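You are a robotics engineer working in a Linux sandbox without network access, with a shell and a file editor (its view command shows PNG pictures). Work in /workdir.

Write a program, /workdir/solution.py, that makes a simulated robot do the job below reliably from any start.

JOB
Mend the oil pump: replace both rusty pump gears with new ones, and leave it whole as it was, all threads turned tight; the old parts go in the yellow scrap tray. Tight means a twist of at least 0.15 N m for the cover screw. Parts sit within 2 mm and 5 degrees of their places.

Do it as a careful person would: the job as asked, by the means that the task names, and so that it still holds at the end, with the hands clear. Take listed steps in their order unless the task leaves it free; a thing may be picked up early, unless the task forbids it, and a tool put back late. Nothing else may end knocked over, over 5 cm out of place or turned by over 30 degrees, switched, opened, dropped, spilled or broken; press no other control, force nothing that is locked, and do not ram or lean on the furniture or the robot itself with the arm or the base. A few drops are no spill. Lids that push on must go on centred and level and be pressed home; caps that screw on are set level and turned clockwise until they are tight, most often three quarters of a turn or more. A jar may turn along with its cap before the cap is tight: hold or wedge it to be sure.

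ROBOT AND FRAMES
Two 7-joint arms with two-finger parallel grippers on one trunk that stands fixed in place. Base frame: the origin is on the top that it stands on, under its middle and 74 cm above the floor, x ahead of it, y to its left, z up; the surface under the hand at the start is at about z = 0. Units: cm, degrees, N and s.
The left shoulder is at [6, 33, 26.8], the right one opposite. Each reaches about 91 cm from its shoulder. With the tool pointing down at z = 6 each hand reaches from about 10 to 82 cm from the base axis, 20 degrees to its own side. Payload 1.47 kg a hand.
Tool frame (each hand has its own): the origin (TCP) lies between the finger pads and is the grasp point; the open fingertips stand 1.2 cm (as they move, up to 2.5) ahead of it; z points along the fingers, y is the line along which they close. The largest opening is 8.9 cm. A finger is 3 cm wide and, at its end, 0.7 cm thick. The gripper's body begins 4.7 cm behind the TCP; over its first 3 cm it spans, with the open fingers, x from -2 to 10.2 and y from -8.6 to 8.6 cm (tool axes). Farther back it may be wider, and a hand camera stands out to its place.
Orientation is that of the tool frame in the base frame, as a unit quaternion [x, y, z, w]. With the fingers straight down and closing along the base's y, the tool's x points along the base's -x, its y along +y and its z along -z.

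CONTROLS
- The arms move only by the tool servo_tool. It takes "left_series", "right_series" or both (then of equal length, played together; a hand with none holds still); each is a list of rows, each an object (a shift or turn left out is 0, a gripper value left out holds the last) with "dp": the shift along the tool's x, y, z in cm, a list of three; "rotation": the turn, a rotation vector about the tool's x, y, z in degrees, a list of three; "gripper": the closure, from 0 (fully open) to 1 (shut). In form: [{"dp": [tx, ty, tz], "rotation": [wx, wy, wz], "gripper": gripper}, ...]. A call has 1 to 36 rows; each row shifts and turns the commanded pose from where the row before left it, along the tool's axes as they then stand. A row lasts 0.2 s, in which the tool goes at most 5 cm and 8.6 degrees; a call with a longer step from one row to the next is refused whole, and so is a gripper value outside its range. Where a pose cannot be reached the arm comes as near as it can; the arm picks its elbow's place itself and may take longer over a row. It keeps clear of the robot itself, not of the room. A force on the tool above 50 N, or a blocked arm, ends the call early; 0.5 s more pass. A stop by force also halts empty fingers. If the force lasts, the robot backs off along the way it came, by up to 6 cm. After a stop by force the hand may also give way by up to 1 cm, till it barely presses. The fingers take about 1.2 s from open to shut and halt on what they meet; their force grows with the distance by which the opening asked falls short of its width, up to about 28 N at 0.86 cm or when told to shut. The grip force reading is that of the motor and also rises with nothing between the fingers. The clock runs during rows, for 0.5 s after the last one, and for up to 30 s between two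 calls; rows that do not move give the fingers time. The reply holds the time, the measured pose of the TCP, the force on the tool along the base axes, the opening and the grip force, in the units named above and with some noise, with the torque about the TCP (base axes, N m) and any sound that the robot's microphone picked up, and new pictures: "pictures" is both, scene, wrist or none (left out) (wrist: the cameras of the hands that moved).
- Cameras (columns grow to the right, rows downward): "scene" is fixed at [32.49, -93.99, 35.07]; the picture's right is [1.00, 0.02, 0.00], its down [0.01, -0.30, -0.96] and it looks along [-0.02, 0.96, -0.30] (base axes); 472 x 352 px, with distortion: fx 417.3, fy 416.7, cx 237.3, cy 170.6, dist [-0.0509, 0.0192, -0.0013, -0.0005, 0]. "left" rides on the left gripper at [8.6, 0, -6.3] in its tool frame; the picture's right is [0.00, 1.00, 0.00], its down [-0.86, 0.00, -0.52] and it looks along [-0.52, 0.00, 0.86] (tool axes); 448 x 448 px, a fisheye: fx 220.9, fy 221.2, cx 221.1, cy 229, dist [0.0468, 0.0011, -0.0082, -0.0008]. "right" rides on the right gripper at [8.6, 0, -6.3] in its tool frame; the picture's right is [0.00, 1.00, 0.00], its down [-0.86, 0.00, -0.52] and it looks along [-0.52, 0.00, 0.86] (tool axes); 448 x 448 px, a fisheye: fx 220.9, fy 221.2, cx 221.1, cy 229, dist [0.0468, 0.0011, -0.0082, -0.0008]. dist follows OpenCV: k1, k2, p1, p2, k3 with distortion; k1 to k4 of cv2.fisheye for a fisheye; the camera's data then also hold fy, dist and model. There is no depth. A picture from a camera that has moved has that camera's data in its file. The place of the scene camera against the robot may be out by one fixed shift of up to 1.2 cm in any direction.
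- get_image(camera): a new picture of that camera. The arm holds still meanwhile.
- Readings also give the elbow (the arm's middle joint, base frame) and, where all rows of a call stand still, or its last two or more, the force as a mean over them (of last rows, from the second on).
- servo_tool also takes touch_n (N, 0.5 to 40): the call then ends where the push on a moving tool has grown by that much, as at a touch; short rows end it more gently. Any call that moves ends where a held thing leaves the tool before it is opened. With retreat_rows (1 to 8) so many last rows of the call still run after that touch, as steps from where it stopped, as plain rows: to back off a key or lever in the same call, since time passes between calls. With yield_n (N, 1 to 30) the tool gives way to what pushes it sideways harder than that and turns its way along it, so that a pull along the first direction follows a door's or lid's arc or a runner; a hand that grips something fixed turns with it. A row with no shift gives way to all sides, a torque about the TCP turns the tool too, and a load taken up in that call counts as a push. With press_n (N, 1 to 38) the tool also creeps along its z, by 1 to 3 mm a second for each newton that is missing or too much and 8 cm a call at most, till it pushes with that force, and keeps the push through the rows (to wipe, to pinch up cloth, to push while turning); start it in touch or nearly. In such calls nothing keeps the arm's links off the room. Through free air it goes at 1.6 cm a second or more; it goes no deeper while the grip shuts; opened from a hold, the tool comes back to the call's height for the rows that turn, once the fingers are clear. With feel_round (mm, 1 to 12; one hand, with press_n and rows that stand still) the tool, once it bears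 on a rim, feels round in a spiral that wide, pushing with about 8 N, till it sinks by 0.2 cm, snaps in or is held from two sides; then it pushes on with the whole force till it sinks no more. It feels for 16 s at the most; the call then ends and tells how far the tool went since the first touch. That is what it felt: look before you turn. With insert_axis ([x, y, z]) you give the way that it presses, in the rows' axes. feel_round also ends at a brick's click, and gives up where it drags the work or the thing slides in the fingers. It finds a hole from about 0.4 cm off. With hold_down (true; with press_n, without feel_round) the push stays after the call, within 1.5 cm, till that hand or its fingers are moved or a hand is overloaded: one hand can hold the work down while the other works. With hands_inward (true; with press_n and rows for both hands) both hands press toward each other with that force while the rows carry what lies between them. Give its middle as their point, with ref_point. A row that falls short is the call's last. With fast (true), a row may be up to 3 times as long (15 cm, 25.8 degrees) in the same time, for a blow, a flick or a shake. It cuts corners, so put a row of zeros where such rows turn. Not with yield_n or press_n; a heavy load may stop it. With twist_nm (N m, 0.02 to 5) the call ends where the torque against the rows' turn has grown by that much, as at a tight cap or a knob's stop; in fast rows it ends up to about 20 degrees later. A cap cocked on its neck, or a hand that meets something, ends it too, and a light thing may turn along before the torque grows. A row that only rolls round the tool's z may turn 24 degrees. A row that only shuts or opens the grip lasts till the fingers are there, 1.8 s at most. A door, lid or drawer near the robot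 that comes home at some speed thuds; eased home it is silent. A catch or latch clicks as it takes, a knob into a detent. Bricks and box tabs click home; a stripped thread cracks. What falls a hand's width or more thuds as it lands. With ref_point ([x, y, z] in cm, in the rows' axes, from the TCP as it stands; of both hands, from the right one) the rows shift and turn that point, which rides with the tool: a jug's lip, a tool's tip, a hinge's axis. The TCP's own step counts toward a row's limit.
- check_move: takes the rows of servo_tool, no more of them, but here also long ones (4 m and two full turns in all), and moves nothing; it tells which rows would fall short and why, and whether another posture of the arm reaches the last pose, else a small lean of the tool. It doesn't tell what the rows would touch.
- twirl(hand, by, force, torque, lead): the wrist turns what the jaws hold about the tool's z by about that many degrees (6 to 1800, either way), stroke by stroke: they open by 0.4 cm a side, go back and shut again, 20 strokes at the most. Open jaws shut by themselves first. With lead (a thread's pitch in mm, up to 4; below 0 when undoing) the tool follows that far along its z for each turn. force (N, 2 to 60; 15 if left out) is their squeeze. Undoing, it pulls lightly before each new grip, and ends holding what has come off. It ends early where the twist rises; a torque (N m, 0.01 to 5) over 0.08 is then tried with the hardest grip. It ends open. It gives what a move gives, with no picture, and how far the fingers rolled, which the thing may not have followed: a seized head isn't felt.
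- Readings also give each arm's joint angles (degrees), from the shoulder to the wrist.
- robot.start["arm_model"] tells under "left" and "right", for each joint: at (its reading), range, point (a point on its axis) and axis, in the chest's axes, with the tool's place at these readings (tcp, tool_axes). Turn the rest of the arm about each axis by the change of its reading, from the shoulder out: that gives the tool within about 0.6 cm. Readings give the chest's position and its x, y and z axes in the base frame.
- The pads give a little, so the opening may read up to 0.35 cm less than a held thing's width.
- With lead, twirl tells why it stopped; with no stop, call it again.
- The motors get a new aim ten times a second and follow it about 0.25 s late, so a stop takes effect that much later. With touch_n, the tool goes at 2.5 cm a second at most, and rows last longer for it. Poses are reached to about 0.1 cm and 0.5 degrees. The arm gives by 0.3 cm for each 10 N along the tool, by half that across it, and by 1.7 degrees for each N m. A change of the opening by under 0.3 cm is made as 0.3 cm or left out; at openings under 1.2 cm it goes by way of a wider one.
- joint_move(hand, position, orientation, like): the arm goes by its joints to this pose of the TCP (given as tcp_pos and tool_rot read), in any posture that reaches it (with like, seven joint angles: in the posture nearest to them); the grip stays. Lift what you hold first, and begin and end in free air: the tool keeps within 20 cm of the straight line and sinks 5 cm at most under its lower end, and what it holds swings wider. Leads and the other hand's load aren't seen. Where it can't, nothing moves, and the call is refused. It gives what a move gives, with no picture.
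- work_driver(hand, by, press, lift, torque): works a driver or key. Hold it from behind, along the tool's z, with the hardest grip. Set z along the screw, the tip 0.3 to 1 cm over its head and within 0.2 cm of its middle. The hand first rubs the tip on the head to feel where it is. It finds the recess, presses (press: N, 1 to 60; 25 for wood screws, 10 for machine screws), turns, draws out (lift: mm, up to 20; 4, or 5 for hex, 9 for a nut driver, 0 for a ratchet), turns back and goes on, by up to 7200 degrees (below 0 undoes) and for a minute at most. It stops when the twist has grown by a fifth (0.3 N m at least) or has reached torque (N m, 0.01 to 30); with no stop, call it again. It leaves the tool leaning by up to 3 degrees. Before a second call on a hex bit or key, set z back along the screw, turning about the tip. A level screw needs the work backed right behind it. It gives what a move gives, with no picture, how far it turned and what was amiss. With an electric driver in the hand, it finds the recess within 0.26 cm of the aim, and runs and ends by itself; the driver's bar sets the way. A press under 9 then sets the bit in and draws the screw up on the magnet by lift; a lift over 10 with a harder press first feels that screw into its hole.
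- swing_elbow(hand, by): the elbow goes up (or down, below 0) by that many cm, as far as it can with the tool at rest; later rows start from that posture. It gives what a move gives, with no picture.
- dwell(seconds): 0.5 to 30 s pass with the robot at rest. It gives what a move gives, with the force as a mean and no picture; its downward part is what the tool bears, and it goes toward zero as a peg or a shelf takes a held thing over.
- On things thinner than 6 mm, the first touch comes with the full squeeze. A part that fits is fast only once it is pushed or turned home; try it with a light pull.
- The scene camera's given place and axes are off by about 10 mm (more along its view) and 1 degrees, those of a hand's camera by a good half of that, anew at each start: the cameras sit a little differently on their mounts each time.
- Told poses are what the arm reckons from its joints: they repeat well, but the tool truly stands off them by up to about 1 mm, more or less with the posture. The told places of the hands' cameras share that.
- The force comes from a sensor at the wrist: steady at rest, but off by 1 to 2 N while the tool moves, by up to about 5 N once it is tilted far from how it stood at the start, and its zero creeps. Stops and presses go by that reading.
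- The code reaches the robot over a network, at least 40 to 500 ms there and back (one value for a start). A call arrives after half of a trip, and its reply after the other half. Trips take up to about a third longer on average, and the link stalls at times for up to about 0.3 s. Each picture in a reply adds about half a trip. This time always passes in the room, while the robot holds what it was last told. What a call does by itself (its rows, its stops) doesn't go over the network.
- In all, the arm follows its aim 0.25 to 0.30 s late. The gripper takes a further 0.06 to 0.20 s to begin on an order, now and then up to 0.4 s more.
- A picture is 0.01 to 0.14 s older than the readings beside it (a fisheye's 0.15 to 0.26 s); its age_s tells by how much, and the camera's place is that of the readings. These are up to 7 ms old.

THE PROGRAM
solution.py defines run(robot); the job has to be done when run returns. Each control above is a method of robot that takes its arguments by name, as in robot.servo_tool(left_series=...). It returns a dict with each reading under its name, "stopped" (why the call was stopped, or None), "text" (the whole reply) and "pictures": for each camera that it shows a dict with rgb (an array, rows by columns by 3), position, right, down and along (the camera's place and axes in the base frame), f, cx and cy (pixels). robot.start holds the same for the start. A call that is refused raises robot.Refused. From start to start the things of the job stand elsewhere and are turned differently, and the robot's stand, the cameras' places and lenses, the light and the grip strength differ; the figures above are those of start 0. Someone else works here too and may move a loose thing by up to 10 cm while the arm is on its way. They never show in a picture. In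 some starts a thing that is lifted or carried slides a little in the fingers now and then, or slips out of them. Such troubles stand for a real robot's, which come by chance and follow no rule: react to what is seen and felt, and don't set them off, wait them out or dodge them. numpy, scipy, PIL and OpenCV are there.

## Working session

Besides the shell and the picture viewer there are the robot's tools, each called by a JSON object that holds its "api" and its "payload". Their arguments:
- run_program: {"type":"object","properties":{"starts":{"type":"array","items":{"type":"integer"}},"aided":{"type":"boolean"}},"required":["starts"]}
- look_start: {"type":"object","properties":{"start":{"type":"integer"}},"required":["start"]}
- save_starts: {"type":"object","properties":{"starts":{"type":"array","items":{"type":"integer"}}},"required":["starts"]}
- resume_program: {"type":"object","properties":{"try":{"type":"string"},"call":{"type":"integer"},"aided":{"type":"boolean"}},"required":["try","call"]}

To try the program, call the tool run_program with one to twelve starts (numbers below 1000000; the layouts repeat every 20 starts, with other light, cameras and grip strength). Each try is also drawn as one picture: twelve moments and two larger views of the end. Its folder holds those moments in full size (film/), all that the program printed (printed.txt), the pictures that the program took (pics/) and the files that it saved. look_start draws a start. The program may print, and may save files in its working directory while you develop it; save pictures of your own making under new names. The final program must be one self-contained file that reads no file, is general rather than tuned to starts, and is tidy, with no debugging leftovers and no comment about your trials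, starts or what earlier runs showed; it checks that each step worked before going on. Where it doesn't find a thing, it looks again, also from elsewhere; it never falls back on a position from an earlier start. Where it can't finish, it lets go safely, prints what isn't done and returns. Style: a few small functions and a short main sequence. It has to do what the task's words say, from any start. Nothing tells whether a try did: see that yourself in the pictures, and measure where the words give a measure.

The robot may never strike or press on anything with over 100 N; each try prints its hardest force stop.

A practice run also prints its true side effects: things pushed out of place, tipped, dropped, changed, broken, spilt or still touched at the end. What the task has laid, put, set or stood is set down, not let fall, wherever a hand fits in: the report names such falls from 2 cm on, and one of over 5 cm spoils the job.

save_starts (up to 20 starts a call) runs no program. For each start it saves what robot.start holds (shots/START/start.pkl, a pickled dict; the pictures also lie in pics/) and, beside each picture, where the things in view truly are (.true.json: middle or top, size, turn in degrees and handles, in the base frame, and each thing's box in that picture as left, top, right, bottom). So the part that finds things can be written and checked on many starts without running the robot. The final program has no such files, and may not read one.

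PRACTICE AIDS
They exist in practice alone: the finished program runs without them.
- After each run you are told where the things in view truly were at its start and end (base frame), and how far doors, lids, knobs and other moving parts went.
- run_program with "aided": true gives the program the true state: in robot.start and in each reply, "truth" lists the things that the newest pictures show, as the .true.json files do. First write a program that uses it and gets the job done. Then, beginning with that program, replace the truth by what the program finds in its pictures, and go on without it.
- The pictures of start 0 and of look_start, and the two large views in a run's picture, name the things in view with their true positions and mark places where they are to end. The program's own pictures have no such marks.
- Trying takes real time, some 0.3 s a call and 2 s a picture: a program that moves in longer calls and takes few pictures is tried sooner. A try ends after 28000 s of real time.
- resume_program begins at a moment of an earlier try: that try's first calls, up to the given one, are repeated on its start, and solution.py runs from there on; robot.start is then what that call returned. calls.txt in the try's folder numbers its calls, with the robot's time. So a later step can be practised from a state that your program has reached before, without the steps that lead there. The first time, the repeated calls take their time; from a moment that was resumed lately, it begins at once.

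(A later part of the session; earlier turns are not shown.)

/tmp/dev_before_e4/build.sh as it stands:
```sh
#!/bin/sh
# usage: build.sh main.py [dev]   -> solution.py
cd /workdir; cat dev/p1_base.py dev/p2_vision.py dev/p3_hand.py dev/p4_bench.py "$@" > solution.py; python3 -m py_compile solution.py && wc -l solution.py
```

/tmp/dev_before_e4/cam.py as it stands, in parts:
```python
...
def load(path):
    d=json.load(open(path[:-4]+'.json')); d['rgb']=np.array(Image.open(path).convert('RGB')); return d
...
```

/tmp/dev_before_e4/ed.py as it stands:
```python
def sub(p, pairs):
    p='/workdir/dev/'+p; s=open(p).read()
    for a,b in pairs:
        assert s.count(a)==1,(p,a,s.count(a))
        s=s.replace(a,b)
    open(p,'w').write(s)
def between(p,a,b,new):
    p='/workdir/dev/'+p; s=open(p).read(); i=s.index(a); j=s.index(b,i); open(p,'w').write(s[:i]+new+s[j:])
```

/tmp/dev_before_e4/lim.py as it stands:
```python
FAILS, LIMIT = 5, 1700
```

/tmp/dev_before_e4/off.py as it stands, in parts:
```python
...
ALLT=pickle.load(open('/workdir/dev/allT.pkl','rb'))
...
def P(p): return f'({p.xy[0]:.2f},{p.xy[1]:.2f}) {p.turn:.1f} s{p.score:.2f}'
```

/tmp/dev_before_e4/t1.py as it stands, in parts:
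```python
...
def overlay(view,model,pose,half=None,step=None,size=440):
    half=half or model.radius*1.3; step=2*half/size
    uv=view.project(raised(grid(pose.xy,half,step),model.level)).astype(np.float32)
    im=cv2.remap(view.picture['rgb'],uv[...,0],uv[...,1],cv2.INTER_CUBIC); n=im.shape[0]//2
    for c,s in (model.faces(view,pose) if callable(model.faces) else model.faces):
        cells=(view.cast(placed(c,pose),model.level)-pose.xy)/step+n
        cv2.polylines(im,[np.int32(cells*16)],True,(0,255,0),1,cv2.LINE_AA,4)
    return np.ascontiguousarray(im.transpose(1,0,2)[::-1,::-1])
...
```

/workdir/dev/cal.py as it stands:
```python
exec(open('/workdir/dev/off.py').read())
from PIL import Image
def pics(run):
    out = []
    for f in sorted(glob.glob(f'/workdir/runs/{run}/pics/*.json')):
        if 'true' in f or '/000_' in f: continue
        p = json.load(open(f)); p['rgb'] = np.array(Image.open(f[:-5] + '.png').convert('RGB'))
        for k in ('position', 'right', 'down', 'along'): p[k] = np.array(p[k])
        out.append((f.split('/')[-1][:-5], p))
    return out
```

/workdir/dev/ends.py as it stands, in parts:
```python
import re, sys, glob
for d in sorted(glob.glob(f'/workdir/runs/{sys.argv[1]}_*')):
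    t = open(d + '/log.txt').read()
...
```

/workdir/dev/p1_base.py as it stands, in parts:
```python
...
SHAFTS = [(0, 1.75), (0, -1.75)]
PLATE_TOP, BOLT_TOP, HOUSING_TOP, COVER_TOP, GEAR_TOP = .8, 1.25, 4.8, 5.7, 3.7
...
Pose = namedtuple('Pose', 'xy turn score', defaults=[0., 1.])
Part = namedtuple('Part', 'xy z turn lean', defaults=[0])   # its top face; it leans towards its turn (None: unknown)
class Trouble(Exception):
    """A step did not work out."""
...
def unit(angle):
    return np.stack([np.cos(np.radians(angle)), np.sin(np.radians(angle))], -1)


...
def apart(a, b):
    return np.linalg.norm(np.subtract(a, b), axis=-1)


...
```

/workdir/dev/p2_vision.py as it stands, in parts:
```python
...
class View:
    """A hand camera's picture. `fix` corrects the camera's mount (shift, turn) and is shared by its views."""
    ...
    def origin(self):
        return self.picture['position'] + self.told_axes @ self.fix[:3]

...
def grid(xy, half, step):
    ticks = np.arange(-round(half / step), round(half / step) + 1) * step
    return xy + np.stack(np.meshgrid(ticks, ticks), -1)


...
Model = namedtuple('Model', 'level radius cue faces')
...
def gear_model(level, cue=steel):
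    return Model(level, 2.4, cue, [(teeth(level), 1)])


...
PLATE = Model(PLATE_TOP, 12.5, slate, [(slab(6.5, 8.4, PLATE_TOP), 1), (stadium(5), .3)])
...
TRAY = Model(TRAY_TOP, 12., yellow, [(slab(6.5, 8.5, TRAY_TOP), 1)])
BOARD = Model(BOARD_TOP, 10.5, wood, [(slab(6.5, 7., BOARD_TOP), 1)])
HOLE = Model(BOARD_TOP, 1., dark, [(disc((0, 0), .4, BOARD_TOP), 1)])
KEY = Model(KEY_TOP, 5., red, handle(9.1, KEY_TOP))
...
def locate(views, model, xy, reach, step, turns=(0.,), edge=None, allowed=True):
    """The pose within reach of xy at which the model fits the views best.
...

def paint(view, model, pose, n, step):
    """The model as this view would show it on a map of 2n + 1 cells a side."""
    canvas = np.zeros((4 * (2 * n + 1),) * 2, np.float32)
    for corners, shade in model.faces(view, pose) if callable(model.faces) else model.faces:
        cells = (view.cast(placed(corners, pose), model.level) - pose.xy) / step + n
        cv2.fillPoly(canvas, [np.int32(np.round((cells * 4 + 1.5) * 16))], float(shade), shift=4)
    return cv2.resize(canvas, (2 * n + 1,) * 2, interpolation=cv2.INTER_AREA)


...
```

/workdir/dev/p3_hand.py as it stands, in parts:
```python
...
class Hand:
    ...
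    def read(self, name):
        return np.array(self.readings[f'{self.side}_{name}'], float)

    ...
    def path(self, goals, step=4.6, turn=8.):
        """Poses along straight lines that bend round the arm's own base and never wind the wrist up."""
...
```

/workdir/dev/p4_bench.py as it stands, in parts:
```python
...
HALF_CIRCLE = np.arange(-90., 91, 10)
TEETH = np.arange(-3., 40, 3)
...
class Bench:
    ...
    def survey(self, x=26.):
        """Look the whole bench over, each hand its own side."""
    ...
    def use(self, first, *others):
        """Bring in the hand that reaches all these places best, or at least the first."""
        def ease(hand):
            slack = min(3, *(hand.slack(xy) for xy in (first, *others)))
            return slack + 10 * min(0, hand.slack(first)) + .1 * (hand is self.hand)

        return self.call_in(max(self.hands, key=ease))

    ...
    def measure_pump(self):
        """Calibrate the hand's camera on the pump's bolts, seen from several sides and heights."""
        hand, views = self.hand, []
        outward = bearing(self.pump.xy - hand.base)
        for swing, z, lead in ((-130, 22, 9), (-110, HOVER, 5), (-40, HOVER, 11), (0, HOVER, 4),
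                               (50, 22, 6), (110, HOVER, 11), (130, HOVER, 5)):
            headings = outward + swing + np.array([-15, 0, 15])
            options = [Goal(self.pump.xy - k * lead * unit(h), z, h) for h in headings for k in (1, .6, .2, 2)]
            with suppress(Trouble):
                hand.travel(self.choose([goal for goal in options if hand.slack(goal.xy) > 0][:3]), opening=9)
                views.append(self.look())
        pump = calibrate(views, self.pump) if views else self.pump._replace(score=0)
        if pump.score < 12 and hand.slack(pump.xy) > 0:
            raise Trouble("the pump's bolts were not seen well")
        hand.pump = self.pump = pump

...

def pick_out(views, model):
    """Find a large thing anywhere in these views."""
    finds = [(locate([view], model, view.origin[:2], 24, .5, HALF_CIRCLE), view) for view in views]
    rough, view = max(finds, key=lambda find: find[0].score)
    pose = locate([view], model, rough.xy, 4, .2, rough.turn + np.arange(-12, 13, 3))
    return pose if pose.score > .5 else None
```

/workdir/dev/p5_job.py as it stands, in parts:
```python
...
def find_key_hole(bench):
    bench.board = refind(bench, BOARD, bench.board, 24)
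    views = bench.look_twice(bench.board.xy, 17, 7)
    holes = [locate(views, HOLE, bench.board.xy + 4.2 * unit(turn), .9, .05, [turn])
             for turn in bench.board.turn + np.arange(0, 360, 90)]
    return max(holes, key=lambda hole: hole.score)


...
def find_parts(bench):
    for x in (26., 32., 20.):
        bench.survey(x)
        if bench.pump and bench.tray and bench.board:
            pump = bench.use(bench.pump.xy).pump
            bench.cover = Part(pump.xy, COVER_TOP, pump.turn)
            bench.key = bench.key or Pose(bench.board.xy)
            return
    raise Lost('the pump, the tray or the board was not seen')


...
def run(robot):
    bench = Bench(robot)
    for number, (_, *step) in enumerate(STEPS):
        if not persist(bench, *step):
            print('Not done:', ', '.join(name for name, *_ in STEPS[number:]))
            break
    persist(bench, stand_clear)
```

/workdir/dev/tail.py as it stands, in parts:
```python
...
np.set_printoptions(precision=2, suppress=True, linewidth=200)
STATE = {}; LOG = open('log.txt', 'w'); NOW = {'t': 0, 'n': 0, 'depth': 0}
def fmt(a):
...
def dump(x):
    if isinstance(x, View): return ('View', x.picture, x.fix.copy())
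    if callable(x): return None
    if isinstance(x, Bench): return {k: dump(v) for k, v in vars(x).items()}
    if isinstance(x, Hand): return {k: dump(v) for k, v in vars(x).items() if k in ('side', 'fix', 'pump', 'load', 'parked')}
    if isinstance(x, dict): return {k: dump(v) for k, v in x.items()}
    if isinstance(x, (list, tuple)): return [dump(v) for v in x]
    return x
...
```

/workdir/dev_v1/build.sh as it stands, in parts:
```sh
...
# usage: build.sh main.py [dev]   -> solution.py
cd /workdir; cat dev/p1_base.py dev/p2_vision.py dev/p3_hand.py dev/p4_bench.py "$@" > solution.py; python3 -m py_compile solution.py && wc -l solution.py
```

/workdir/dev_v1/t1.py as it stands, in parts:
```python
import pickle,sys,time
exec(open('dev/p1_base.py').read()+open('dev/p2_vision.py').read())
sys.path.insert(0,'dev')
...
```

View /tmp/m.png

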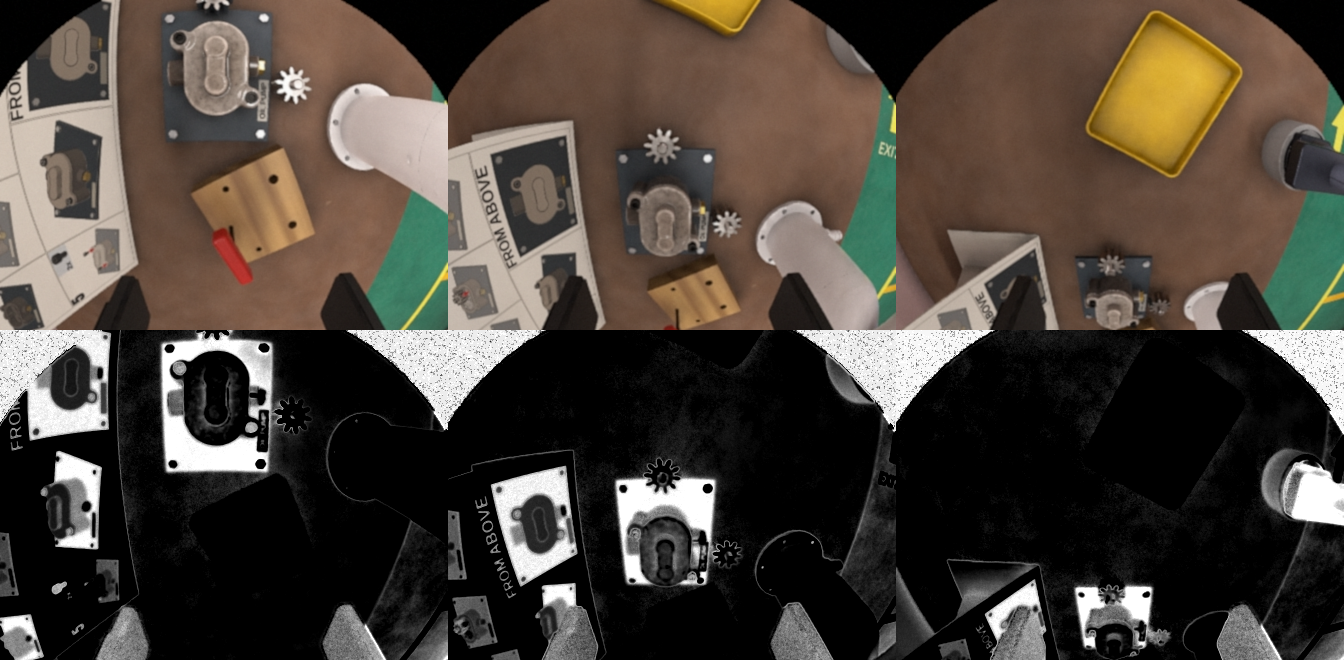

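```bash
cd /workdir && cat > /tmp/c.py <<'EOF'
exec(open('/workdir/dev/cal.py').read())
import os
from multiprocessing import Pool
cv2.setNumThreads(1)
def one(run):
    n = int(run.split('start')[1]); T = {t['name']: np.array(t['centre'][:2]) for t in ALLT[n % 20] if 'centre' in t}
    fs = sorted(f for f in glob.glob(f'/workdir/runs/{run}/pics/*.json') if 'true' not in f and '/000_' not in f)[:6]
    V = []
    for f in fs:
        p = json.load(open(f)); p['rgb'] = np.array(Image.open(f[:-5] + '.png').convert('RGB'))
        for k in ('position', 'right', 'down', 'along'): p[k] = np.array(p[k])
        V.append(View(p, np.zeros(6)))
    out = []
    for model, name in ((PLATE, 'pump cover'), (TRAY, 'yellow scrap tray'), (BOARD, 'gear board'), (KEY, 'red hex key')):
        t = T[name]; row = []
        for joint in (0, 1):
            best = [0, 0]
            for v in V:
                near = apart(grid(v.origin[:2], 24, .5), t) < 6
                for k, m in enumerate((near, ~near)):
                    if m.any(): best[k] = max(best[k], locate(V if joint else [v], model, v.origin[:2], 24, .5, HALF_CIRCLE, allowed=m).score)
            row += best
        out.append(row)
    return run, np.array(out)
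runs = [os.path.basename(d) for p in ('037', '038', '033', '028') for d in sorted(glob.glob(f'/workdir/runs/{p}_*'))]
t0 = time.time()
with Pool(2) as p: R = p.map(one, runs)
A = np.array([r[1] for r in R]); pickle.dump(R, open('/tmp/pick.pkl', 'wb'))
print(time.time() - t0, len(R))
for i, n in enumerate(('plate', 'tray', 'board', 'key')):
    a = A[:, i]
    print(n, 'single: true min', a[:, 0].min().round(2), 'false max', a[:, 1].max().round(2), 'gaps', np.sort(a[:, 0] - a[:, 1])[:4], '| joint: true min', a[:, 2].min().round(2), 'false max', a[:, 3].max().round(2), 'gaps', np.sort(a[:, 2] - a[:, 3])[:4], [R[j][0] for j in np.argsort(a[:, 2] - a[:, 3])[:2]])
EOF
OMP_NUM_THREADS=1 python3 /tmp/c.py
```

```text
multiprocessing.pool.RemoteTraceback: 
"""
Traceback (most recent call last):
  File "/tmp/c.py", line 15, in one
    t = T[name]; row = []
        ~^^^^^^
KeyError: 'yellow scrap tray'
"""

The above exception was the direct cause of the following exception:

Traceback (most recent call last):
  File "/tmp/c.py", line 27, in <module>
    with Pool(2) as p: R = p.map(one, runs)
                           ~~~~~^^^^^^^^^^^
KeyError: 'yellow scrap tray'
```

```bash
cd /workdir && python3 - <<'EOF'
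import pickle
A=pickle.load(open('dev/allT.pkl','rb'))
print([(t['name'], [k for k in t if k in ('centre','top','middle')]) for t in A[2]][:12])
print([ [n for n in ('pump cover','yellow scrap tray','gear board','red hex key') if not any(t['name']==n for t in A[i])] for i in range(20)])
EOF
```

```text
[('new pump gear', ['centre']), ('new pump gear', ['centre']), ('pump cover', ['centre']), ('cover screw', ['centre']), ('cover screw', ['centre']), ('red hex key', ['centre']), ('leaflet', ['centre']), ('gear board', ['centre']), ('yellow scrap tray', ['centre'])]
[[], [], [], ['yellow scrap tray'], [], [], [], [], [], ['yellow scrap tray'], [], [], [], [], [], [], [], [], [], []]
```

```bash
cd /workdir && sed -i "s/    fs = sorted(f for/    T.setdefault('yellow scrap tray', np.array({3: (14.8, -14.8), 9: (21.9, -21.3)}.get(n % 20, (0, 0))))\n    fs = sorted(f for/" /tmp/c.py && OMP_NUM_THREADS=1 python3 /tmp/c.py
```

```text
238.35708856582642 38
plate single: true min 0.73 false max 0.77 gaps [-0.02  0.04  0.04  0.07] | joint: true min 0.73 false max 0.61 gaps [0.17 0.19 0.19 0.2 ] ['028_start11', '038_start46']
tray single: true min 0.69 false max 0.66 gaps [0.11 0.13 0.27 0.28] | joint: true min 0.69 false max 0.62 gaps [0.11 0.13 0.25 0.27] ['037_start28', '037_start34']
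board single: true min 0.77 false max 0.56 gaps [0.24 0.31 0.31 0.32] | joint: true min 0.76 false max 0.48 gaps [0.28 0.32 0.33 0.34] ['037_start34', '037_start39']
key single: true min 0.78 false max 0.53 gaps [0.33 0.36 0.38 0.42] | joint: true min 0.64 false max 0.55 gaps [0.3  0.33 0.33 0.36] ['038_start58', '037_start30']
```

```bash
cd /workdir && cat > /tmp/e11.py <<'EOF'
exec(open('/workdir/dev/ed.py').read())
between('p4_bench.py', 'def pick_out(views, model):', '    return pose if pose.score > .5 else None', '''def pick_out(views, model):
    """Find a large thing anywhere in these views. Unlike its picture on the leaflet, it fits them all at one place."""
    rough = best_of(locate(views, model, view.origin[:2], 24, .5, HALF_CIRCLE) for view in views)
    pose = best_of(locate([view], model, rough.xy, 4, .2, rough.turn + np.arange(-12, 13, 3)) for view in views)
''')
sub('p2_vision.py', [('''def paint(view, model''', '''def best_of(poses):
    return max(poses, key=lambda pose: pose.score)


def paint(view, model''')])
sub('p4_bench.py', [('''            raise Trouble("the pump's bolts were not seen well")
''', '''            hand.fix[:] = 0
            raise Trouble("the pump's bolts were not seen well")
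''')])
sub('p5_job.py', [('''    holes = [locate(views, HOLE, bench.board.xy + 4.2 * unit(turn), .9, .05, [turn])
             for turn in bench.board.turn + np.arange(0, 360, 90)]
    return max(holes, key=lambda hole: hole.score)
''', '''    return best_of(locate(views, HOLE, bench.board.xy + 4.2 * unit(turn), .9, .05, [turn])
                   for turn in bench.board.turn + np.arange(0, 360, 90))
'''),
('''    for x in (26., 32., 20.):
        bench.survey(x)
        if bench.pump and bench.tray and bench.board:
            pump = bench.use(bench.pump.xy).pump
            bench.cover = Part(pump.xy, COVER_TOP, pump.turn)
            bench.key = bench.key or Pose(bench.board.xy)
            return
''', '''    for x in (26., 20., 32., 23., 29.):
        bench.pump = None
        with suppress(Trouble):
            bench.survey(x)
            if bench.pump and bench.tray and bench.board:
                pump = bench.use(bench.pump.xy).pump
                bench.cover = Part(pump.xy, COVER_TOP, pump.turn)
                bench.key = bench.key or Pose(bench.board.xy)
                return
''')])
EOF
python3 /tmp/e11.py; tail -8 dev/p4_bench.py; cat > /tmp/c2.py <<'EOF'
exec(open('/workdir/dev/cal.py').read())
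import os
from multiprocessing import Pool
cv2.setNumThreads(1)
def load6(run):
    V = []
    for f in sorted(f for f in glob.glob(f'/workdir/runs/{run}/pics/*.json') if 'true' not in f and '/000_' not in f)[:6]:
        p = json.load(open(f)); p['rgb'] = np.array(Image.open(f[:-5] + '.png').convert('RGB'))
        for k in ('position', 'right', 'down', 'along'): p[k] = np.array(p[k])
        V.append(View(p, np.zeros(6)))
    return V
def truth(run):
    n = int(run.split('start')[1]); T = {t['name']: np.array(t['centre'][:2]) for t in ALLT[n % 20] if 'centre' in t}
    T.setdefault('yellow scrap tray', np.array({3: (14.8, -14.8), 9: (21.9, -21.3)}.get(n % 20, (0, 0)))); return T
def one(run):
    V, T = load6(run), truth(run); t0 = time.process_time(); out = []
    for model, name in ((PLATE, 'pump cover'), (TRAY, 'yellow scrap tray'), (BOARD, 'gear board'), (KEY, 'red hex key')):
        p = pick_out(V, model); out += [apart(p.xy, T[name]), p.score] if p else [99, 0]
    return out + [time.process_time() - t0]
if __name__ == '__main__':
    for run, model, name in (('037_start28', TRAY, 'yellow scrap tray'), ('028_start11', PLATE, 'pump cover'), ('038_start46', PLATE, 'pump cover')):
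        V, t = load6(run), truth(run)[name]
        print(run, t, P(best_of(locate(V, model, v.origin[:2], 24, .5, HALF_CIRCLE, allowed=apart(grid(v.origin[:2], 24, .5), t) >= 6) for v in V)))
    runs = [os.path.basename(d) for p in ('037', '038', '033', '028') for d in sorted(glob.glob(f'/workdir/runs/{p}_*'))]
    with Pool(2) as p: R = np.array(p.map(one, runs))
    print('max', R.max(0), 'min', R.min(0))
EOF
OMP_NUM_THREADS=1 python3 /tmp/c2.py
```

```text
        return self.free_spot(room)


def pick_out(views, model):
    """Find a large thing anywhere in these views. Unlike its picture on the leaflet, it fits them all at one place."""
    rough = best_of(locate(views, model, view.origin[:2], 24, .5, HALF_CIRCLE) for view in views)
    pose = best_of(locate([view], model, rough.xy, 4, .2, rough.turn + np.arange(-12, 13, 3)) for view in views)
    return pose if pose.score > .5 else None
037_start28 [ 19.4 -52.9] (19.14,-46.66) 2.7 s0.58
028_start11 [ 22.2 -12. ] (50.03,-37.60) 8.1 s0.60
038_start46 [ 17.2 -12. ] (19.90,-1.71) -23.1 s0.55
max [1.16 0.88 3.29 0.96 1.24 0.92 1.99 0.98 9.58] min [0.04 0.76 0.08 0.69 0.05 0.76 0.04 0.72 4.83]
```

```bash
cd /workdir && cat > dev/verify.py <<'EOF'
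exec(open('/workdir/dev/cal.py').read())
import os
tiles = []
for d in sorted(glob.glob(f'/workdir/runs/{sys.argv[1]}_*'), key=lambda d: int(d.split('start')[1])):
    run = os.path.basename(d); n = int(run.split('start')[1])
    T = {t['name']: np.array(t['centre'][:2]) for t in ALLT[n % 20] if 'centre' in t}
    T.setdefault('yellow scrap tray', np.array({3: (14.8, -14.8), 9: (21.9, -21.3)}.get(n % 20, (0, 0))))
    ps = pics(run)[::-1]; C = T['pump cover']; col = []
    def pump_ok(v): return all(locate([v], gear_model(HOUSING_TOP), C + s, 1.3, .1, TEETH, .5).score > .42 for s in SHAFTS)
    for xy, z, half, near, ok in ((C, HOUSING_TOP, 5.5, 9, pump_ok), (T['yellow scrap tray'], 3, 11, 14, lambda v: True), (T['red hex key'], 9, 9, 14, lambda v: True)):
        v = next((v for v in (View(p, np.zeros(6)) for _, p in ps if apart(p['position'][:2], xy) < near) if ok(v)), None)
        col.append(overlay(v, Model(z, half, None, []), Pose(xy), half, 150, False)[:150, :150] if v else np.zeros((150, 150, 3), np.uint8))
    t = np.ascontiguousarray(np.hstack(col)); cv2.putText(t, str(n), (2, 16), 0, .6, (255, 0, 0), 2); tiles.append(t)
tiles += [tiles[0] * 0] * (-len(tiles) % 3)
cv2.imwrite('/tmp/m.png', np.vstack([np.hstack(tiles[i:i + 3]) for i in range(0, len(tiles), 3)])[..., ::-1])
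EOF
python3 dev/verify.py 038
```

```text
(no output)
```

View /tmp/m.png

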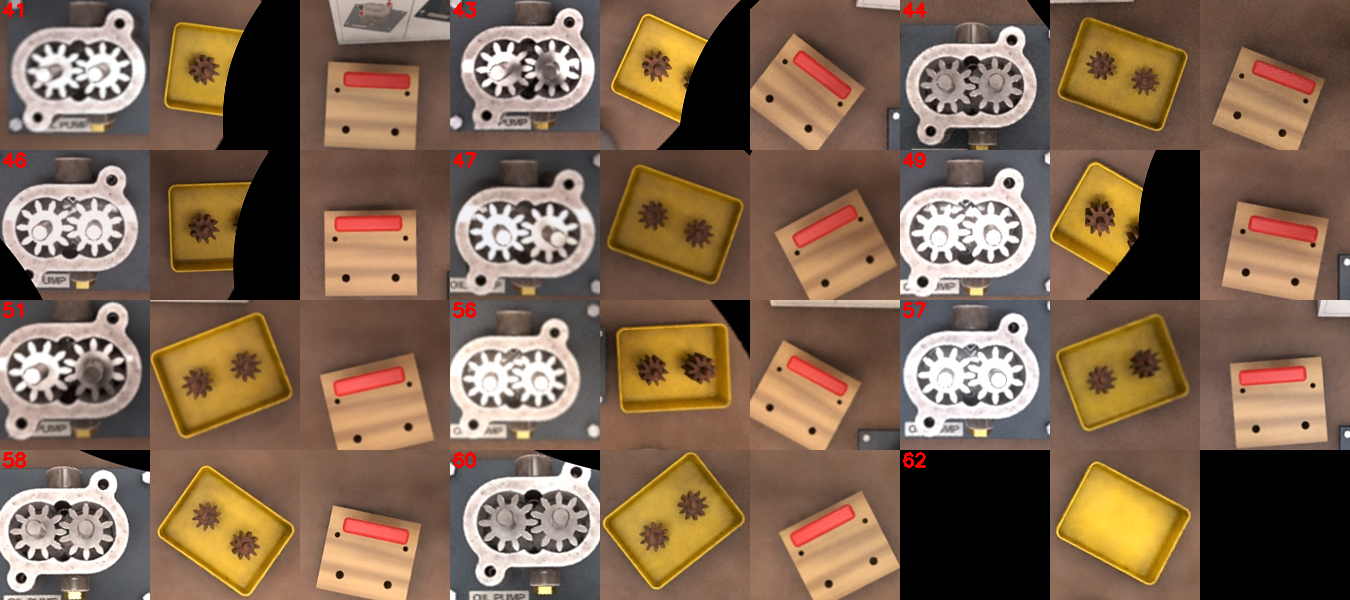

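```bash
cd /workdir && dev/build.sh dev/p5_job.py dev/lim.py dev/tail.py; awk '{d=$2-p; if (d>14) printf "%s %.0f %s | ", $1, d, $4; p=$2}' runs/038_start47/calls.txt
```

```text
1595 solution.py
286 18 servo_tool | 353 20 work_driver | 359 63 work_driver | 367 50 work_driver | 375 63 work_driver | 383 63 work_driver | 
```

{"api": "run_program", "payload": {"starts": [62,63,64,65,66,67,68,69,70,71,72,73]}}

```text
start 62: the program ran to its end; ended at 30 s after 24 calls; force stops 0; side effects: none; picture: runs/039_start62/film.png
truly, at the start (base frame, cm): new pump gear middle [18.6, 29.2, 2.6], turned -151.0 degrees; new pump gear middle [27.5, 18.7, 2.6], turned -151.0 degrees; pump cover middle [27.2, 28.0, 6.1], turned -90.0 degrees; cover screw middle [23.7, 31.1, 5.4], turned -90.0 degrees; cover screw middle [30.7, 24.9, 5.4], turned -90.0 degrees; yellow scrap tray top [20.9, -5.4, 0.4], turned -118.0 degrees; leaflet middle [50.0, 35.6, 13.3], turned -93.0 degrees; red hex key middle [25.3, 47.9, 5.7], turned -62.0 degrees; gear board middle [21.6, 46.0, 1.6], turned -62.0 degrees; yellow scrap tray middle [20.9, -5.4, 1.5], turned -118.0 degrees
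truly, at the end (base frame, cm): new pump gear middle [18.6, 29.2, 2.6], turned -151.0 degrees; new pump gear middle [27.5, 18.7, 2.6], turned -151.0 degrees; pump cover middle [27.2, 28.0, 6.1], turned -90.0 degrees; cover screw middle [23.7, 31.1, 5.4], turned -90.0 degrees; cover screw middle [30.7, 24.9, 5.4], turned -90.0 degrees; yellow scrap tray top [20.9, -5.4, 0.4], turned -118.0 degrees; red hex key middle [25.3, 47.9, 5.7], turned -62.0 degrees; gear board middle [21.6, 46.0, 1.6], turned -62.0 degrees; leaflet middle [50.0, 35.6, 13.3], turned -93.0 degrees; connecting rod middle [36.0, -73.0, 8.0], turned -90.0 degrees; new piston middle [24.0, -75.5, 2.4], turned -66.0 degrees; rod rack middle [36.0, -73.0, 5.1], turned -90.0 degrees
find_parts: 'seen'
find_parts: 'seen'
find_parts: 'seen'
find_parts: 'seen'
find_parts: 'seen'
find_parts: 'seen'
LIMIT in 
t 29.9 calls 24

start 63: the program ran to its end; ended at 33 s after 24 calls; force stops 0; side effects: none; picture: runs/039_start63/film.png
truly, at the start (base frame, cm): new pump gear middle [32.1, 8.2, 2.6], turned -170.0 degrees; new pump gear middle [12.8, 7.8, 2.6], turned -130.0 degrees; pump cover middle [22.2, 13.0, 6.1], turned -90.0 degrees; cover screw middle [18.7, 16.1, 5.4], turned -90.0 degrees; cover screw middle [25.7, 9.9, 5.4], turned -90.0 degrees; yellow scrap tray top [14.8, -14.8, 0.4], turned -115.0 degrees; leaflet middle [54.1, 5.2, 13.3], turned -94.0 degrees; red hex key middle [35.0, 33.1, 5.7], turned -128.0 degrees; gear board middle [31.7, 35.6, 1.6], turned -128.0 degrees
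truly, at the end (base frame, cm): new pump gear middle [32.1, 8.2, 2.6], turned -170.0 degrees; new pump gear middle [12.8, 7.8, 2.6], turned -130.0 degrees; pump cover middle [22.2, 13.0, 6.1], turned -90.0 degrees; cover screw middle [18.7, 16.1, 5.4], turned -90.0 degrees; cover screw middle [25.7, 9.9, 5.4], turned -90.0 degrees; yellow scrap tray top [14.8, -14.8, 0.4], turned -115.0 degrees; red hex key middle [35.0, 33.1, 5.7], turned -128.0 degrees; gear board middle [31.7, 35.6, 1.6], turned -128.0 degrees; connecting rod middle [31.0, -88.0, 8.0], turned -90.0 degrees; new piston middle [19.0, -90.5, 2.4], turned -66.0 degrees; gudgeon pin middle [22.7, -77.0, 3.8], turned -90.0 degrees; rod rack middle [31.0, -88.0, 5.1], turned -90.0 degrees; pin board middle [25.5, -77.0, 2.4], turned -90.0 degrees
find_parts: 'seen'
find_parts: 'seen'
find_parts: 'seen'
find_parts: 'seen'
find_parts: 'seen'
find_parts: 'seen'
LIMIT in 
t 32.1 calls 24

start 64: the program ran to its end; ended at 26 s after 24 calls; force stops 0; side effects: none; picture: runs/039_start64/film.png
truly, at the start (base frame, cm): new pump gear middle [38.8, -7.2, 2.6], turned 97.0 degrees; new pump gear middle [32.1, -1.4, 2.6], turned 52.0 degrees; pump cover middle [27.2, -12.0, 6.1], turned -90.0 degrees; cover screw middle [23.7, -8.9, 5.4], turned -90.0 degrees; cover screw middle [30.7, -15.1, 5.4], turned -90.0 degrees; yellow scrap tray top [40.8, -42.1, 0.4], turned -109.0 degrees; red hex key middle [24.6, 10.8, 5.7], turned -111.0 degrees; leaflet middle [62.1, -22.5, 13.3], turned -89.0 degrees; yellow scrap tray middle [40.8, -42.1, 1.5], turned -109.0 degrees; gear board middle [20.6, 12.3, 1.6], turned -111.0 degrees
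truly, at the end (base frame, cm): new pump gear middle [38.8, -7.2, 2.6], turned 97.0 degrees; new pump gear middle [32.1, -1.4, 2.6], turned 52.0 degrees; pump cover middle [27.2, -12.0, 6.1], turned -90.0 degrees; cover screw middle [23.7, -8.9, 5.4], turned -90.0 degrees; cover screw middle [30.7, -15.1, 5.4], turned -90.0 degrees; yellow scrap tray top [40.8, -42.1, 0.4], turned -109.0 degrees; red hex key middle [24.6, 10.8, 5.7], turned -111.0 degrees; gear board middle [20.6, 12.3, 1.6], turned -111.0 degrees; gudgeon pin middle [27.7, -102.0, 3.8], turned -90.0 degrees; pin board middle [30.5, -102.0, 2.4], turned -90.0 degrees; connecting rod middle [36.0, -113.0, 8.0], turned -90.0 degrees
find_parts: 'seen'
find_parts: 'seen'
find_parts: 'seen'
find_parts: 'seen'
find_parts: 'seen'
find_parts: 'seen'
LIMIT in 
t 25.9 calls 24

start 65: the program ran to its end; ended at 31 s after 24 calls; force stops 0; side effects: none; picture: runs/039_start65/film.png
truly, at the start (base frame, cm): new pump gear middle [15.0, -0.3, 2.6], turned 42.0 degrees; new pump gear middle [30.2, 19.6, 2.6], turned 159.0 degrees; pump cover middle [27.2, -12.0, 6.1], turned -90.0 degrees; cover screw middle [23.7, -8.9, 5.4], turned -90.0 degrees; cover screw middle [30.7, -15.1, 5.4], turned -90.0 degrees; yellow scrap tray top [37.2, -35.8, 0.4], turned -67.0 degrees; red hex key middle [43.2, 5.1, 5.7], turned -106.0 degrees; leaflet middle [61.3, -8.5, 13.3], turned -89.0 degrees; gear board middle [39.2, 6.3, 1.6], turned -106.0 degrees; yellow scrap tray middle [37.2, -35.8, 1.5], turned -67.0 degrees
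truly, at the end (base frame, cm): new pump gear middle [15.0, -0.3, 2.6], turned 42.0 degrees; new pump gear middle [30.2, 19.6, 2.6], turned 159.0 degrees; pump cover middle [27.2, -12.0, 6.1], turned -90.0 degrees; cover screw middle [23.7, -8.9, 5.4], turned -90.0 degrees; cover screw middle [30.7, -15.1, 5.4], turned -90.0 degrees; yellow scrap tray top [37.2, -35.8, 0.4], turned -67.0 degrees; gudgeon pin middle [27.7, -102.0, 3.8], turned -90.0 degrees; red hex key middle [43.2, 5.1, 5.7], turned -106.0 degrees; gear board middle [39.2, 6.3, 1.6], turned -106.0 degrees; pin board middle [30.5, -102.0, 2.4], turned -90.0 degrees; connecting rod middle [36.0, -113.0, 8.0], turned -90.0 degrees
find_parts: 'seen'
find_parts: 'seen'
find_parts: 'seen'
find_parts: 'seen'
find_parts: 'seen'
find_parts: 'seen'
LIMIT in 
t 30.9 calls 24

start 66: the program ran to its end; ended at 22 s after 24 calls; force stops 0; side effects: none; picture: runs/039_start66/film.png
truly, at the start (base frame, cm): new pump gear middle [6.7, 9.5, 2.6], turned 24.0 degrees; new pump gear middle [29.4, -0.6, 2.6], turned 6.0 degrees; pump cover middle [17.2, -12.0, 6.1], turned -90.0 degrees; cover screw middle [13.7, -8.9, 5.4], turned -90.0 degrees; cover screw middle [20.7, -15.1, 5.4], turned -90.0 degrees; yellow scrap tray top [30.0, -43.9, 0.4], turned -88.0 degrees; red hex key middle [31.5, 9.6, 5.7], turned -89.0 degrees; leaflet middle [56.8, -10.8, 13.3], turned -90.0 degrees; yellow scrap tray middle [30.0, -43.9, 1.5], turned -88.0 degrees; gear board middle [27.3, 9.6, 1.6], turned -89.0 degrees
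truly, at the end (base frame, cm): new pump gear middle [6.7, 9.5, 2.6], turned 24.0 degrees; new pump gear middle [29.4, -0.6, 2.6], turned 6.0 degrees; pump cover middle [17.2, -12.0, 6.1], turned -90.0 degrees; cover screw middle [13.7, -8.9, 5.4], turned -90.0 degrees; cover screw middle [20.7, -15.1, 5.4], turned -90.0 degrees; yellow scrap tray top [30.0, -43.9, 0.4], turned -88.0 degrees; red hex key middle [31.5, 9.6, 5.7], turned -89.0 degrees; gear board middle [27.3, 9.6, 1.6], turned -89.0 degrees; gudgeon pin middle [17.7, -102.0, 3.8], turned -90.0 degrees; connecting rod middle [26.0, -113.0, 8.0], turned -90.0 degrees; pin board middle [20.5, -102.0, 2.4], turned -90.0 degrees; rod rack middle [26.0, -113.0, 5.1], turned -90.0 degrees
find_parts: 'seen'
find_parts: 'seen'
find_parts: 'seen'
find_parts: 'seen'
find_parts: 'seen'
find_parts: 'seen'
LIMIT in 
t 22.3 calls 24

start 67: the program ran to its end; ended at 24 s after 24 calls; force stops 0; side effects: none; picture: runs/039_start67/film.png
truly, at the start (base frame, cm): new pump gear middle [27.1, -12.6, 2.6], turned 50.0 degrees; new pump gear middle [31.8, -27.9, 2.6], turned 125.0 degrees; pump cover middle [22.2, -22.0, 6.1], turned -90.0 degrees; cover screw middle [18.7, -18.9, 5.4], turned -90.0 degrees; cover screw middle [25.7, -25.1, 5.4], turned -90.0 degrees; yellow scrap tray top [31.8, -43.7, 0.4], turned -109.0 degrees; red hex key middle [23.3, 3.8, 5.7], turned -61.0 degrees; leaflet middle [57.3, -28.2, 13.3], turned -98.0 degrees; yellow scrap tray middle [31.8, -43.7, 1.5], turned -109.0 degrees; gear board middle [19.6, 1.7, 1.6], turned -61.0 degrees
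truly, at the end (base frame, cm): new pump gear middle [27.1, -12.6, 2.6], turned 50.0 degrees; new pump gear middle [31.8, -27.9, 2.6], turned 125.0 degrees; pump cover middle [22.2, -22.0, 6.1], turned -90.0 degrees; yellow scrap tray top [31.8, -43.7, 0.4], turned -109.0 degrees; red hex key middle [23.3, 3.8, 5.7], turned -61.0 degrees; gudgeon pin middle [22.7, -112.0, 3.8], turned -90.0 degrees; gear board middle [19.6, 1.7, 1.6], turned -61.0 degrees
find_parts: 'seen'
find_parts: 'seen'
find_parts: 'seen'
find_parts: 'seen'
find_parts: 'seen'
find_parts: 'seen'
LIMIT in 
t 23.8 calls 24

start 68: the program ran to its end; ended at 31 s after 25 calls; force stops 0; side effects: none; picture: runs/039_start68/film.png
truly, at the start (base frame, cm): new pump gear middle [37.1, -20.2, 2.6], turned -155.0 degrees; new pump gear middle [15.7, -5.6, 2.6], turned 161.0 degrees; pump cover middle [27.2, -22.0, 6.1], turned -90.0 degrees; cover screw middle [23.7, -18.9, 5.4], turned -90.0 degrees; cover screw middle [30.7, -25.1, 5.4], turned -90.0 degrees; yellow scrap tray top [19.4, -52.9, 0.4], turned -84.0 degrees; red hex key middle [34.8, -3.6, 5.7], turned -84.0 degrees; gear board middle [30.6, -4.1, 1.6], turned -84.0 degrees; leaflet middle [61.0, -22.5, 13.3], turned -84.0 degrees; yellow scrap tray middle [19.4, -52.9, 1.5], turned -84.0 degrees
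truly, at the end (base frame, cm): new pump gear middle [37.1, -20.2, 2.6], turned -155.0 degrees; new pump gear middle [15.7, -5.6, 2.6], turned 161.0 degrees; pump cover middle [27.2, -22.0, 6.1], turned -90.0 degrees; cover screw middle [23.7, -18.9, 5.4], turned -90.0 degrees; cover screw middle [30.7, -25.1, 5.4], turned -90.0 degrees; yellow scrap tray top [19.4, -52.9, 0.4], turned -84.0 degrees; gudgeon pin middle [27.7, -112.0, 3.8], turned -90.0 degrees
find_parts: 'seen'
find_parts: 'seen'
find_parts: 'seen'
find_parts: 'seen'
find_parts: 'seen'
find_parts: 'seen'
LIMIT in 
t 30.9 calls 25

start 69: the program ran to its end; ended at 30 s after 24 calls; force stops 0; side effects: none; picture: runs/039_start69/film.png
truly, at the start (base frame, cm): new pump gear middle [35.6, 17.4, 2.1], turned -53.0 degrees; new pump gear middle [26.5, 42.8, 2.6], turned 31.0 degrees; pump cover middle [27.2, 8.0, 6.1], turned -90.0 degrees; cover screw middle [23.7, 11.1, 5.4], turned -90.0 degrees; cover screw middle [30.7, 4.9, 5.4], turned -90.0 degrees; yellow scrap tray top [21.9, -21.3, 0.4], turned -120.0 degrees; leaflet middle [64.5, 2.6, 13.3], turned -92.0 degrees; red hex key middle [39.2, 26.7, 5.7], turned -101.0 degrees; gear board middle [35.1, 27.5, 1.6], turned -101.0 degrees
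truly, at the end (base frame, cm): new pump gear middle [35.6, 17.4, 2.1], turned -53.0 degrees; new pump gear middle [26.5, 42.8, 2.6], turned 31.0 degrees; pump cover middle [27.2, 8.0, 6.1], turned -90.0 degrees; cover screw middle [23.7, 11.1, 5.4], turned -90.0 degrees; cover screw middle [30.7, 4.9, 5.4], turned -90.0 degrees; yellow scrap tray top [21.9, -21.3, 0.4], turned -120.0 degrees; red hex key middle [39.2, 26.7, 5.7], turned -101.0 degrees; gear board middle [35.1, 27.5, 1.6], turned -101.0 degrees; connecting rod middle [36.0, -93.0, 8.0], turned -90.0 degrees; gudgeon pin middle [27.7, -82.0, 3.8], turned -90.0 degrees; new piston middle [24.0, -95.5, 2.4], turned -66.0 degrees; rod rack middle [36.0, -93.0, 5.1], turned -90.0 degrees; pin board middle [30.5, -82.0, 2.4], turned -90.0 degrees
find_parts: 'seen'
find_parts: 'seen'
find_parts: 'seen'
find_parts: 'seen'
find_parts: 'seen'
find_parts: 'seen'
LIMIT in 
t 29.6 calls 24

start 70: the program ran to its end; ended at 30 s after 24 calls; force stops 0; side effects: none; picture: runs/039_start70/film.png
truly, at the start (base frame, cm): new pump gear middle [19.5, -5.2, 2.6], turned -85.0 degrees; new pump gear middle [28.2, 9.7, 2.6], turned 64.0 degrees; pump cover middle [27.2, -22.0, 6.1], turned -90.0 degrees; cover screw middle [23.7, -18.9, 5.4], turned -90.0 degrees; cover screw middle [30.7, -25.1, 5.4], turned -90.0 degrees; yellow scrap tray top [28.4, -45.0, 0.4], turned -53.0 degrees; red hex key middle [41.7, -0.7, 5.7], turned -90.0 degrees; leaflet middle [57.3, -11.2, 13.3], turned -95.0 degrees; gear board middle [37.5, -0.7, 1.6], turned -90.0 degrees; yellow scrap tray middle [28.4, -45.0, 1.5], turned -53.0 degrees
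truly, at the end (base frame, cm): new pump gear middle [19.5, -5.2, 2.6], turned -85.0 degrees; new pump gear middle [28.2, 9.7, 2.6], turned 64.0 degrees; pump cover middle [27.2, -22.0, 6.1], turned -90.0 degrees; yellow scrap tray top [28.4, -45.0, 0.4], turned -53.0 degrees; gudgeon pin middle [27.7, -112.0, 3.8], turned -90.0 degrees
find_parts: 'seen'
find_parts: 'seen'
find_parts: 'seen'
find_parts: 'seen'
find_parts: 'seen'
find_parts: 'seen'
LIMIT in 
t 29.5 calls 24

start 71: the program ran to its end; ended at 24 s after 24 calls; force stops 0; side effects: none; picture: runs/039_start71/film.png
truly, at the start (base frame, cm): new pump gear middle [26.2, 4.9, 2.2], turned -29.0 degrees; new pump gear middle [33.5, -12.3, 2.6], turned 78.0 degrees; pump cover middle [22.2, -12.0, 6.1], turned -90.0 degrees; cover screw middle [18.7, -8.9, 5.4], turned -90.0 degrees; cover screw middle [25.7, -15.1, 5.4], turned -90.0 degrees; yellow scrap tray top [31.6, -40.9, 0.4], turned -70.0 degrees; yellow scrap tray middle [31.6, -40.9, 1.5], turned -70.0 degrees; leaflet middle [52.8, -24.5, 13.3], turned -92.0 degrees; red hex key middle [25.4, 14.2, 5.7], turned -78.0 degrees; gear board middle [21.3, 13.3, 1.6], turned -78.0 degrees
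truly, at the end (base frame, cm): new pump gear middle [26.2, 4.9, 2.2], turned -29.0 degrees; new pump gear middle [33.5, -12.3, 2.6], turned 78.0 degrees; pump cover middle [22.2, -12.0, 6.1], turned -90.0 degrees; cover screw middle [18.7, -8.9, 5.4], turned -90.0 degrees; cover screw middle [25.7, -15.1, 5.4], turned -90.0 degrees; yellow scrap tray top [31.6, -40.9, 0.4], turned -70.0 degrees; red hex key middle [25.4, 14.2, 5.7], turned -78.0 degrees; gear board middle [21.3, 13.3, 1.6], turned -78.0 degrees; gudgeon pin middle [22.7, -102.0, 3.8], turned -90.0 degrees; connecting rod middle [31.0, -113.0, 8.0], turned -90.0 degrees; pin board middle [25.5, -102.0, 2.4], turned -90.0 degrees
find_parts: 'seen'
find_parts: 'seen'
find_parts: 'seen'
find_parts: 'seen'
find_parts: 'seen'
find_parts: 'seen'
LIMIT in 
t 24.0 calls 24

start 72: the program ran to its end; ended at 25 s after 24 calls; force stops 0; side effects: none; picture: runs/039_start72/film.png
truly, at the start (base frame, cm): new pump gear middle [19.5, 3.5, 2.6], turned -90.0 degrees; new pump gear middle [37.2, -16.0, 2.6], turned -163.0 degrees; pump cover middle [27.2, -12.0, 6.1], turned -90.0 degrees; cover screw middle [23.7, -8.9, 5.4], turned -90.0 degrees; cover screw middle [30.7, -15.1, 5.4], turned -90.0 degrees; yellow scrap tray top [23.4, -45.4, 0.4], turned -88.0 degrees; yellow scrap tray middle [23.4, -45.4, 1.5], turned -88.0 degrees; red hex key middle [43.6, 12.3, 5.7], turned -76.0 degrees; leaflet middle [60.7, -9.8, 13.3], turned -90.0 degrees; gear board middle [39.5, 11.2, 1.6], turned -76.0 degrees
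truly, at the end (base frame, cm): new pump gear middle [19.5, 3.5, 2.6], turned -90.0 degrees; new pump gear middle [37.2, -16.0, 2.6], turned -163.0 degrees; pump cover middle [27.2, -12.0, 6.1], turned -90.0 degrees; cover screw middle [23.7, -8.9, 5.4], turned -90.0 degrees; cover screw middle [30.7, -15.1, 5.4], turned -90.0 degrees; yellow scrap tray top [23.4, -45.4, 0.4], turned -88.0 degrees; red hex key middle [43.6, 12.3, 5.7], turned -76.0 degrees; gear board middle [39.5, 11.2, 1.6], turned -76.0 degrees; gudgeon pin middle [27.7, -102.0, 3.8], turned -90.0 degrees; pin board middle [30.5, -102.0, 2.4], turned -90.0 degrees; connecting rod middle [36.0, -113.0, 8.0], turned -90.0 degrees
find_parts: 'seen'
find_parts: 'seen'
find_parts: 'seen'
find_parts: 'seen'
find_parts: 'seen'
find_parts: 'seen'
LIMIT in 
t 24.5 calls 24

start 73: the program ran to its end; ended at 28 s after 24 calls; force stops 0; side effects: none; picture: runs/039_start73/film.png
truly, at the start (base frame, cm): new pump gear middle [14.8, 9.6, 2.6], turned -54.0 degrees; new pump gear middle [29.2, -1.3, 2.6], turned -64.0 degrees; pump cover middle [27.2, 8.0, 6.1], turned -90.0 degrees; cover screw middle [23.7, 11.1, 5.4], turned -90.0 degrees; cover screw middle [30.7, 4.9, 5.4], turned -90.0 degrees; yellow scrap tray top [20.2, -16.7, 0.4], turned -69.0 degrees; red hex key middle [35.5, 25.9, 5.7], turned -106.0 degrees; gear board middle [31.5, 27.1, 1.6], turned -106.0 degrees; leaflet middle [54.2, 16.1, 13.3], turned -88.0 degrees; yellow scrap tray middle [20.2, -16.7, 1.5], turned -69.0 degrees
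truly, at the end (base frame, cm): new pump gear middle [14.8, 9.6, 2.6], turned -54.0 degrees; new pump gear middle [29.2, -1.3, 2.6], turned -64.0 degrees; pump cover middle [27.2, 8.0, 6.1], turned -90.0 degrees; cover screw middle [23.7, 11.1, 5.4], turned -90.0 degrees; cover screw middle [30.7, 4.9, 5.4], turned -90.0 degrees; yellow scrap tray top [20.2, -16.7, 0.4], turned -69.0 degrees; red hex key middle [35.5, 25.9, 5.7], turned -106.0 degrees; gear board middle [31.5, 27.1, 1.6], turned -106.0 degrees; connecting rod middle [36.0, -93.0, 8.0], turned -90.0 degrees; gudgeon pin middle [27.7, -82.0, 3.8], turned -90.0 degrees; new piston middle [24.0, -95.5, 2.4], turned -66.0 degrees; leaflet middle [54.2, 16.1, 13.3], turned -88.0 degrees; rod rack middle [36.0, -93.0, 5.1], turned -90.0 degrees; pin board middle [30.5, -82.0, 2.4], turned -90.0 degrees
find_parts: 'seen'
find_parts: 'seen'
find_parts: 'seen'
find_parts: 'seen'
find_parts: 'seen'
find_parts: 'seen'
LIMIT in 
t 27.8 calls 24
```

```bash
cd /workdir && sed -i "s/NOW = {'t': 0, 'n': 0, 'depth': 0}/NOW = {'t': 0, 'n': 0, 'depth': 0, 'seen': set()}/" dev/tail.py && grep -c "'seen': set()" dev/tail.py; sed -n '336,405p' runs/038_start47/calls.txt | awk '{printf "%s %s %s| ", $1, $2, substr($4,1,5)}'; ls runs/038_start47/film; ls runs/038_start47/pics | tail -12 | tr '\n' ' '
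```

```text
1
336 657.0 check| 337 658.1 servo| 338 659.3 dwell| 339 659.5 get_i| 340 659.8 check| 341 663.3 servo| 342 664.4 dwell| 343 664.6 get_i| 344 665.3 check| 345 666.4 servo| 346 669.2 servo| 347 670.8 servo| 348 673.1 servo| 349 673.3 check| 350 677.8 servo| 351 680.9 servo| 352 681.8 servo| 353 701.6 work_| 354 703.9 servo| 355 704.1 check| 356 705.9 servo| 357 709.0 servo| 358 709.9 servo| 359 773.0 work_| 360 777.7 servo| 361 778.6 servo| 362 781.0 servo| 363 781.2 check| 364 783.3 servo| 365 786.5 servo| 366 787.4 servo| 367 837.5 work_| 368 842.2 servo| 369 843.1 servo| 370 845.5 servo| 371 845.6 check| 372 846.5 servo| 373 848.8 servo| 374 849.7 servo| 375 912.4 work_| 376 917.1 servo| 377 918.0 servo| 378 920.3 servo| 379 920.5 check| 380 922.8 servo| 381 925.6 servo| 382 926.5 servo| 383 989.2 work_| 384 994.0 servo| 385 994.9 servo| 386 997.2 servo| 387 997.4 check| 388 1000.5 servo| 389 1003.2 servo| 390 1004.1 servo| 391 1017.5 work_| 392 1019.8 servo| 393 1020.0 check| 394 1023.1 servo| 395 1026.3 servo| 396 1033.5 servo| 397 1034.9 servo| 398 1036.2 servo| 399 1039.1 joint| 400 1039.3 check| 401 1040.6 servo| 402 1041.7 dwell| 403 1041.9 get_i| 404 1043.3 servo| 405 1049.2 servo| 00_0s.png
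01_37s.png
02_63s.png
03_108s.png
04_158s.png
05_226s.png
06_282s.png
07_395s.png
08_557s.png
09_773s.png
10_912s.png
11_1049s.png
314_right.json 314_right.png 318_right.json 318_right.png 382_right.json 382_right.png 386_right.json 386_right.png 390_right.json 390_right.png 456_right.json 456_right.png 
```

```bash
cd /workdir && dev/build.sh dev/p5_job.py dev/lim.py dev/tail.py
```

```text
1595 solution.py
```

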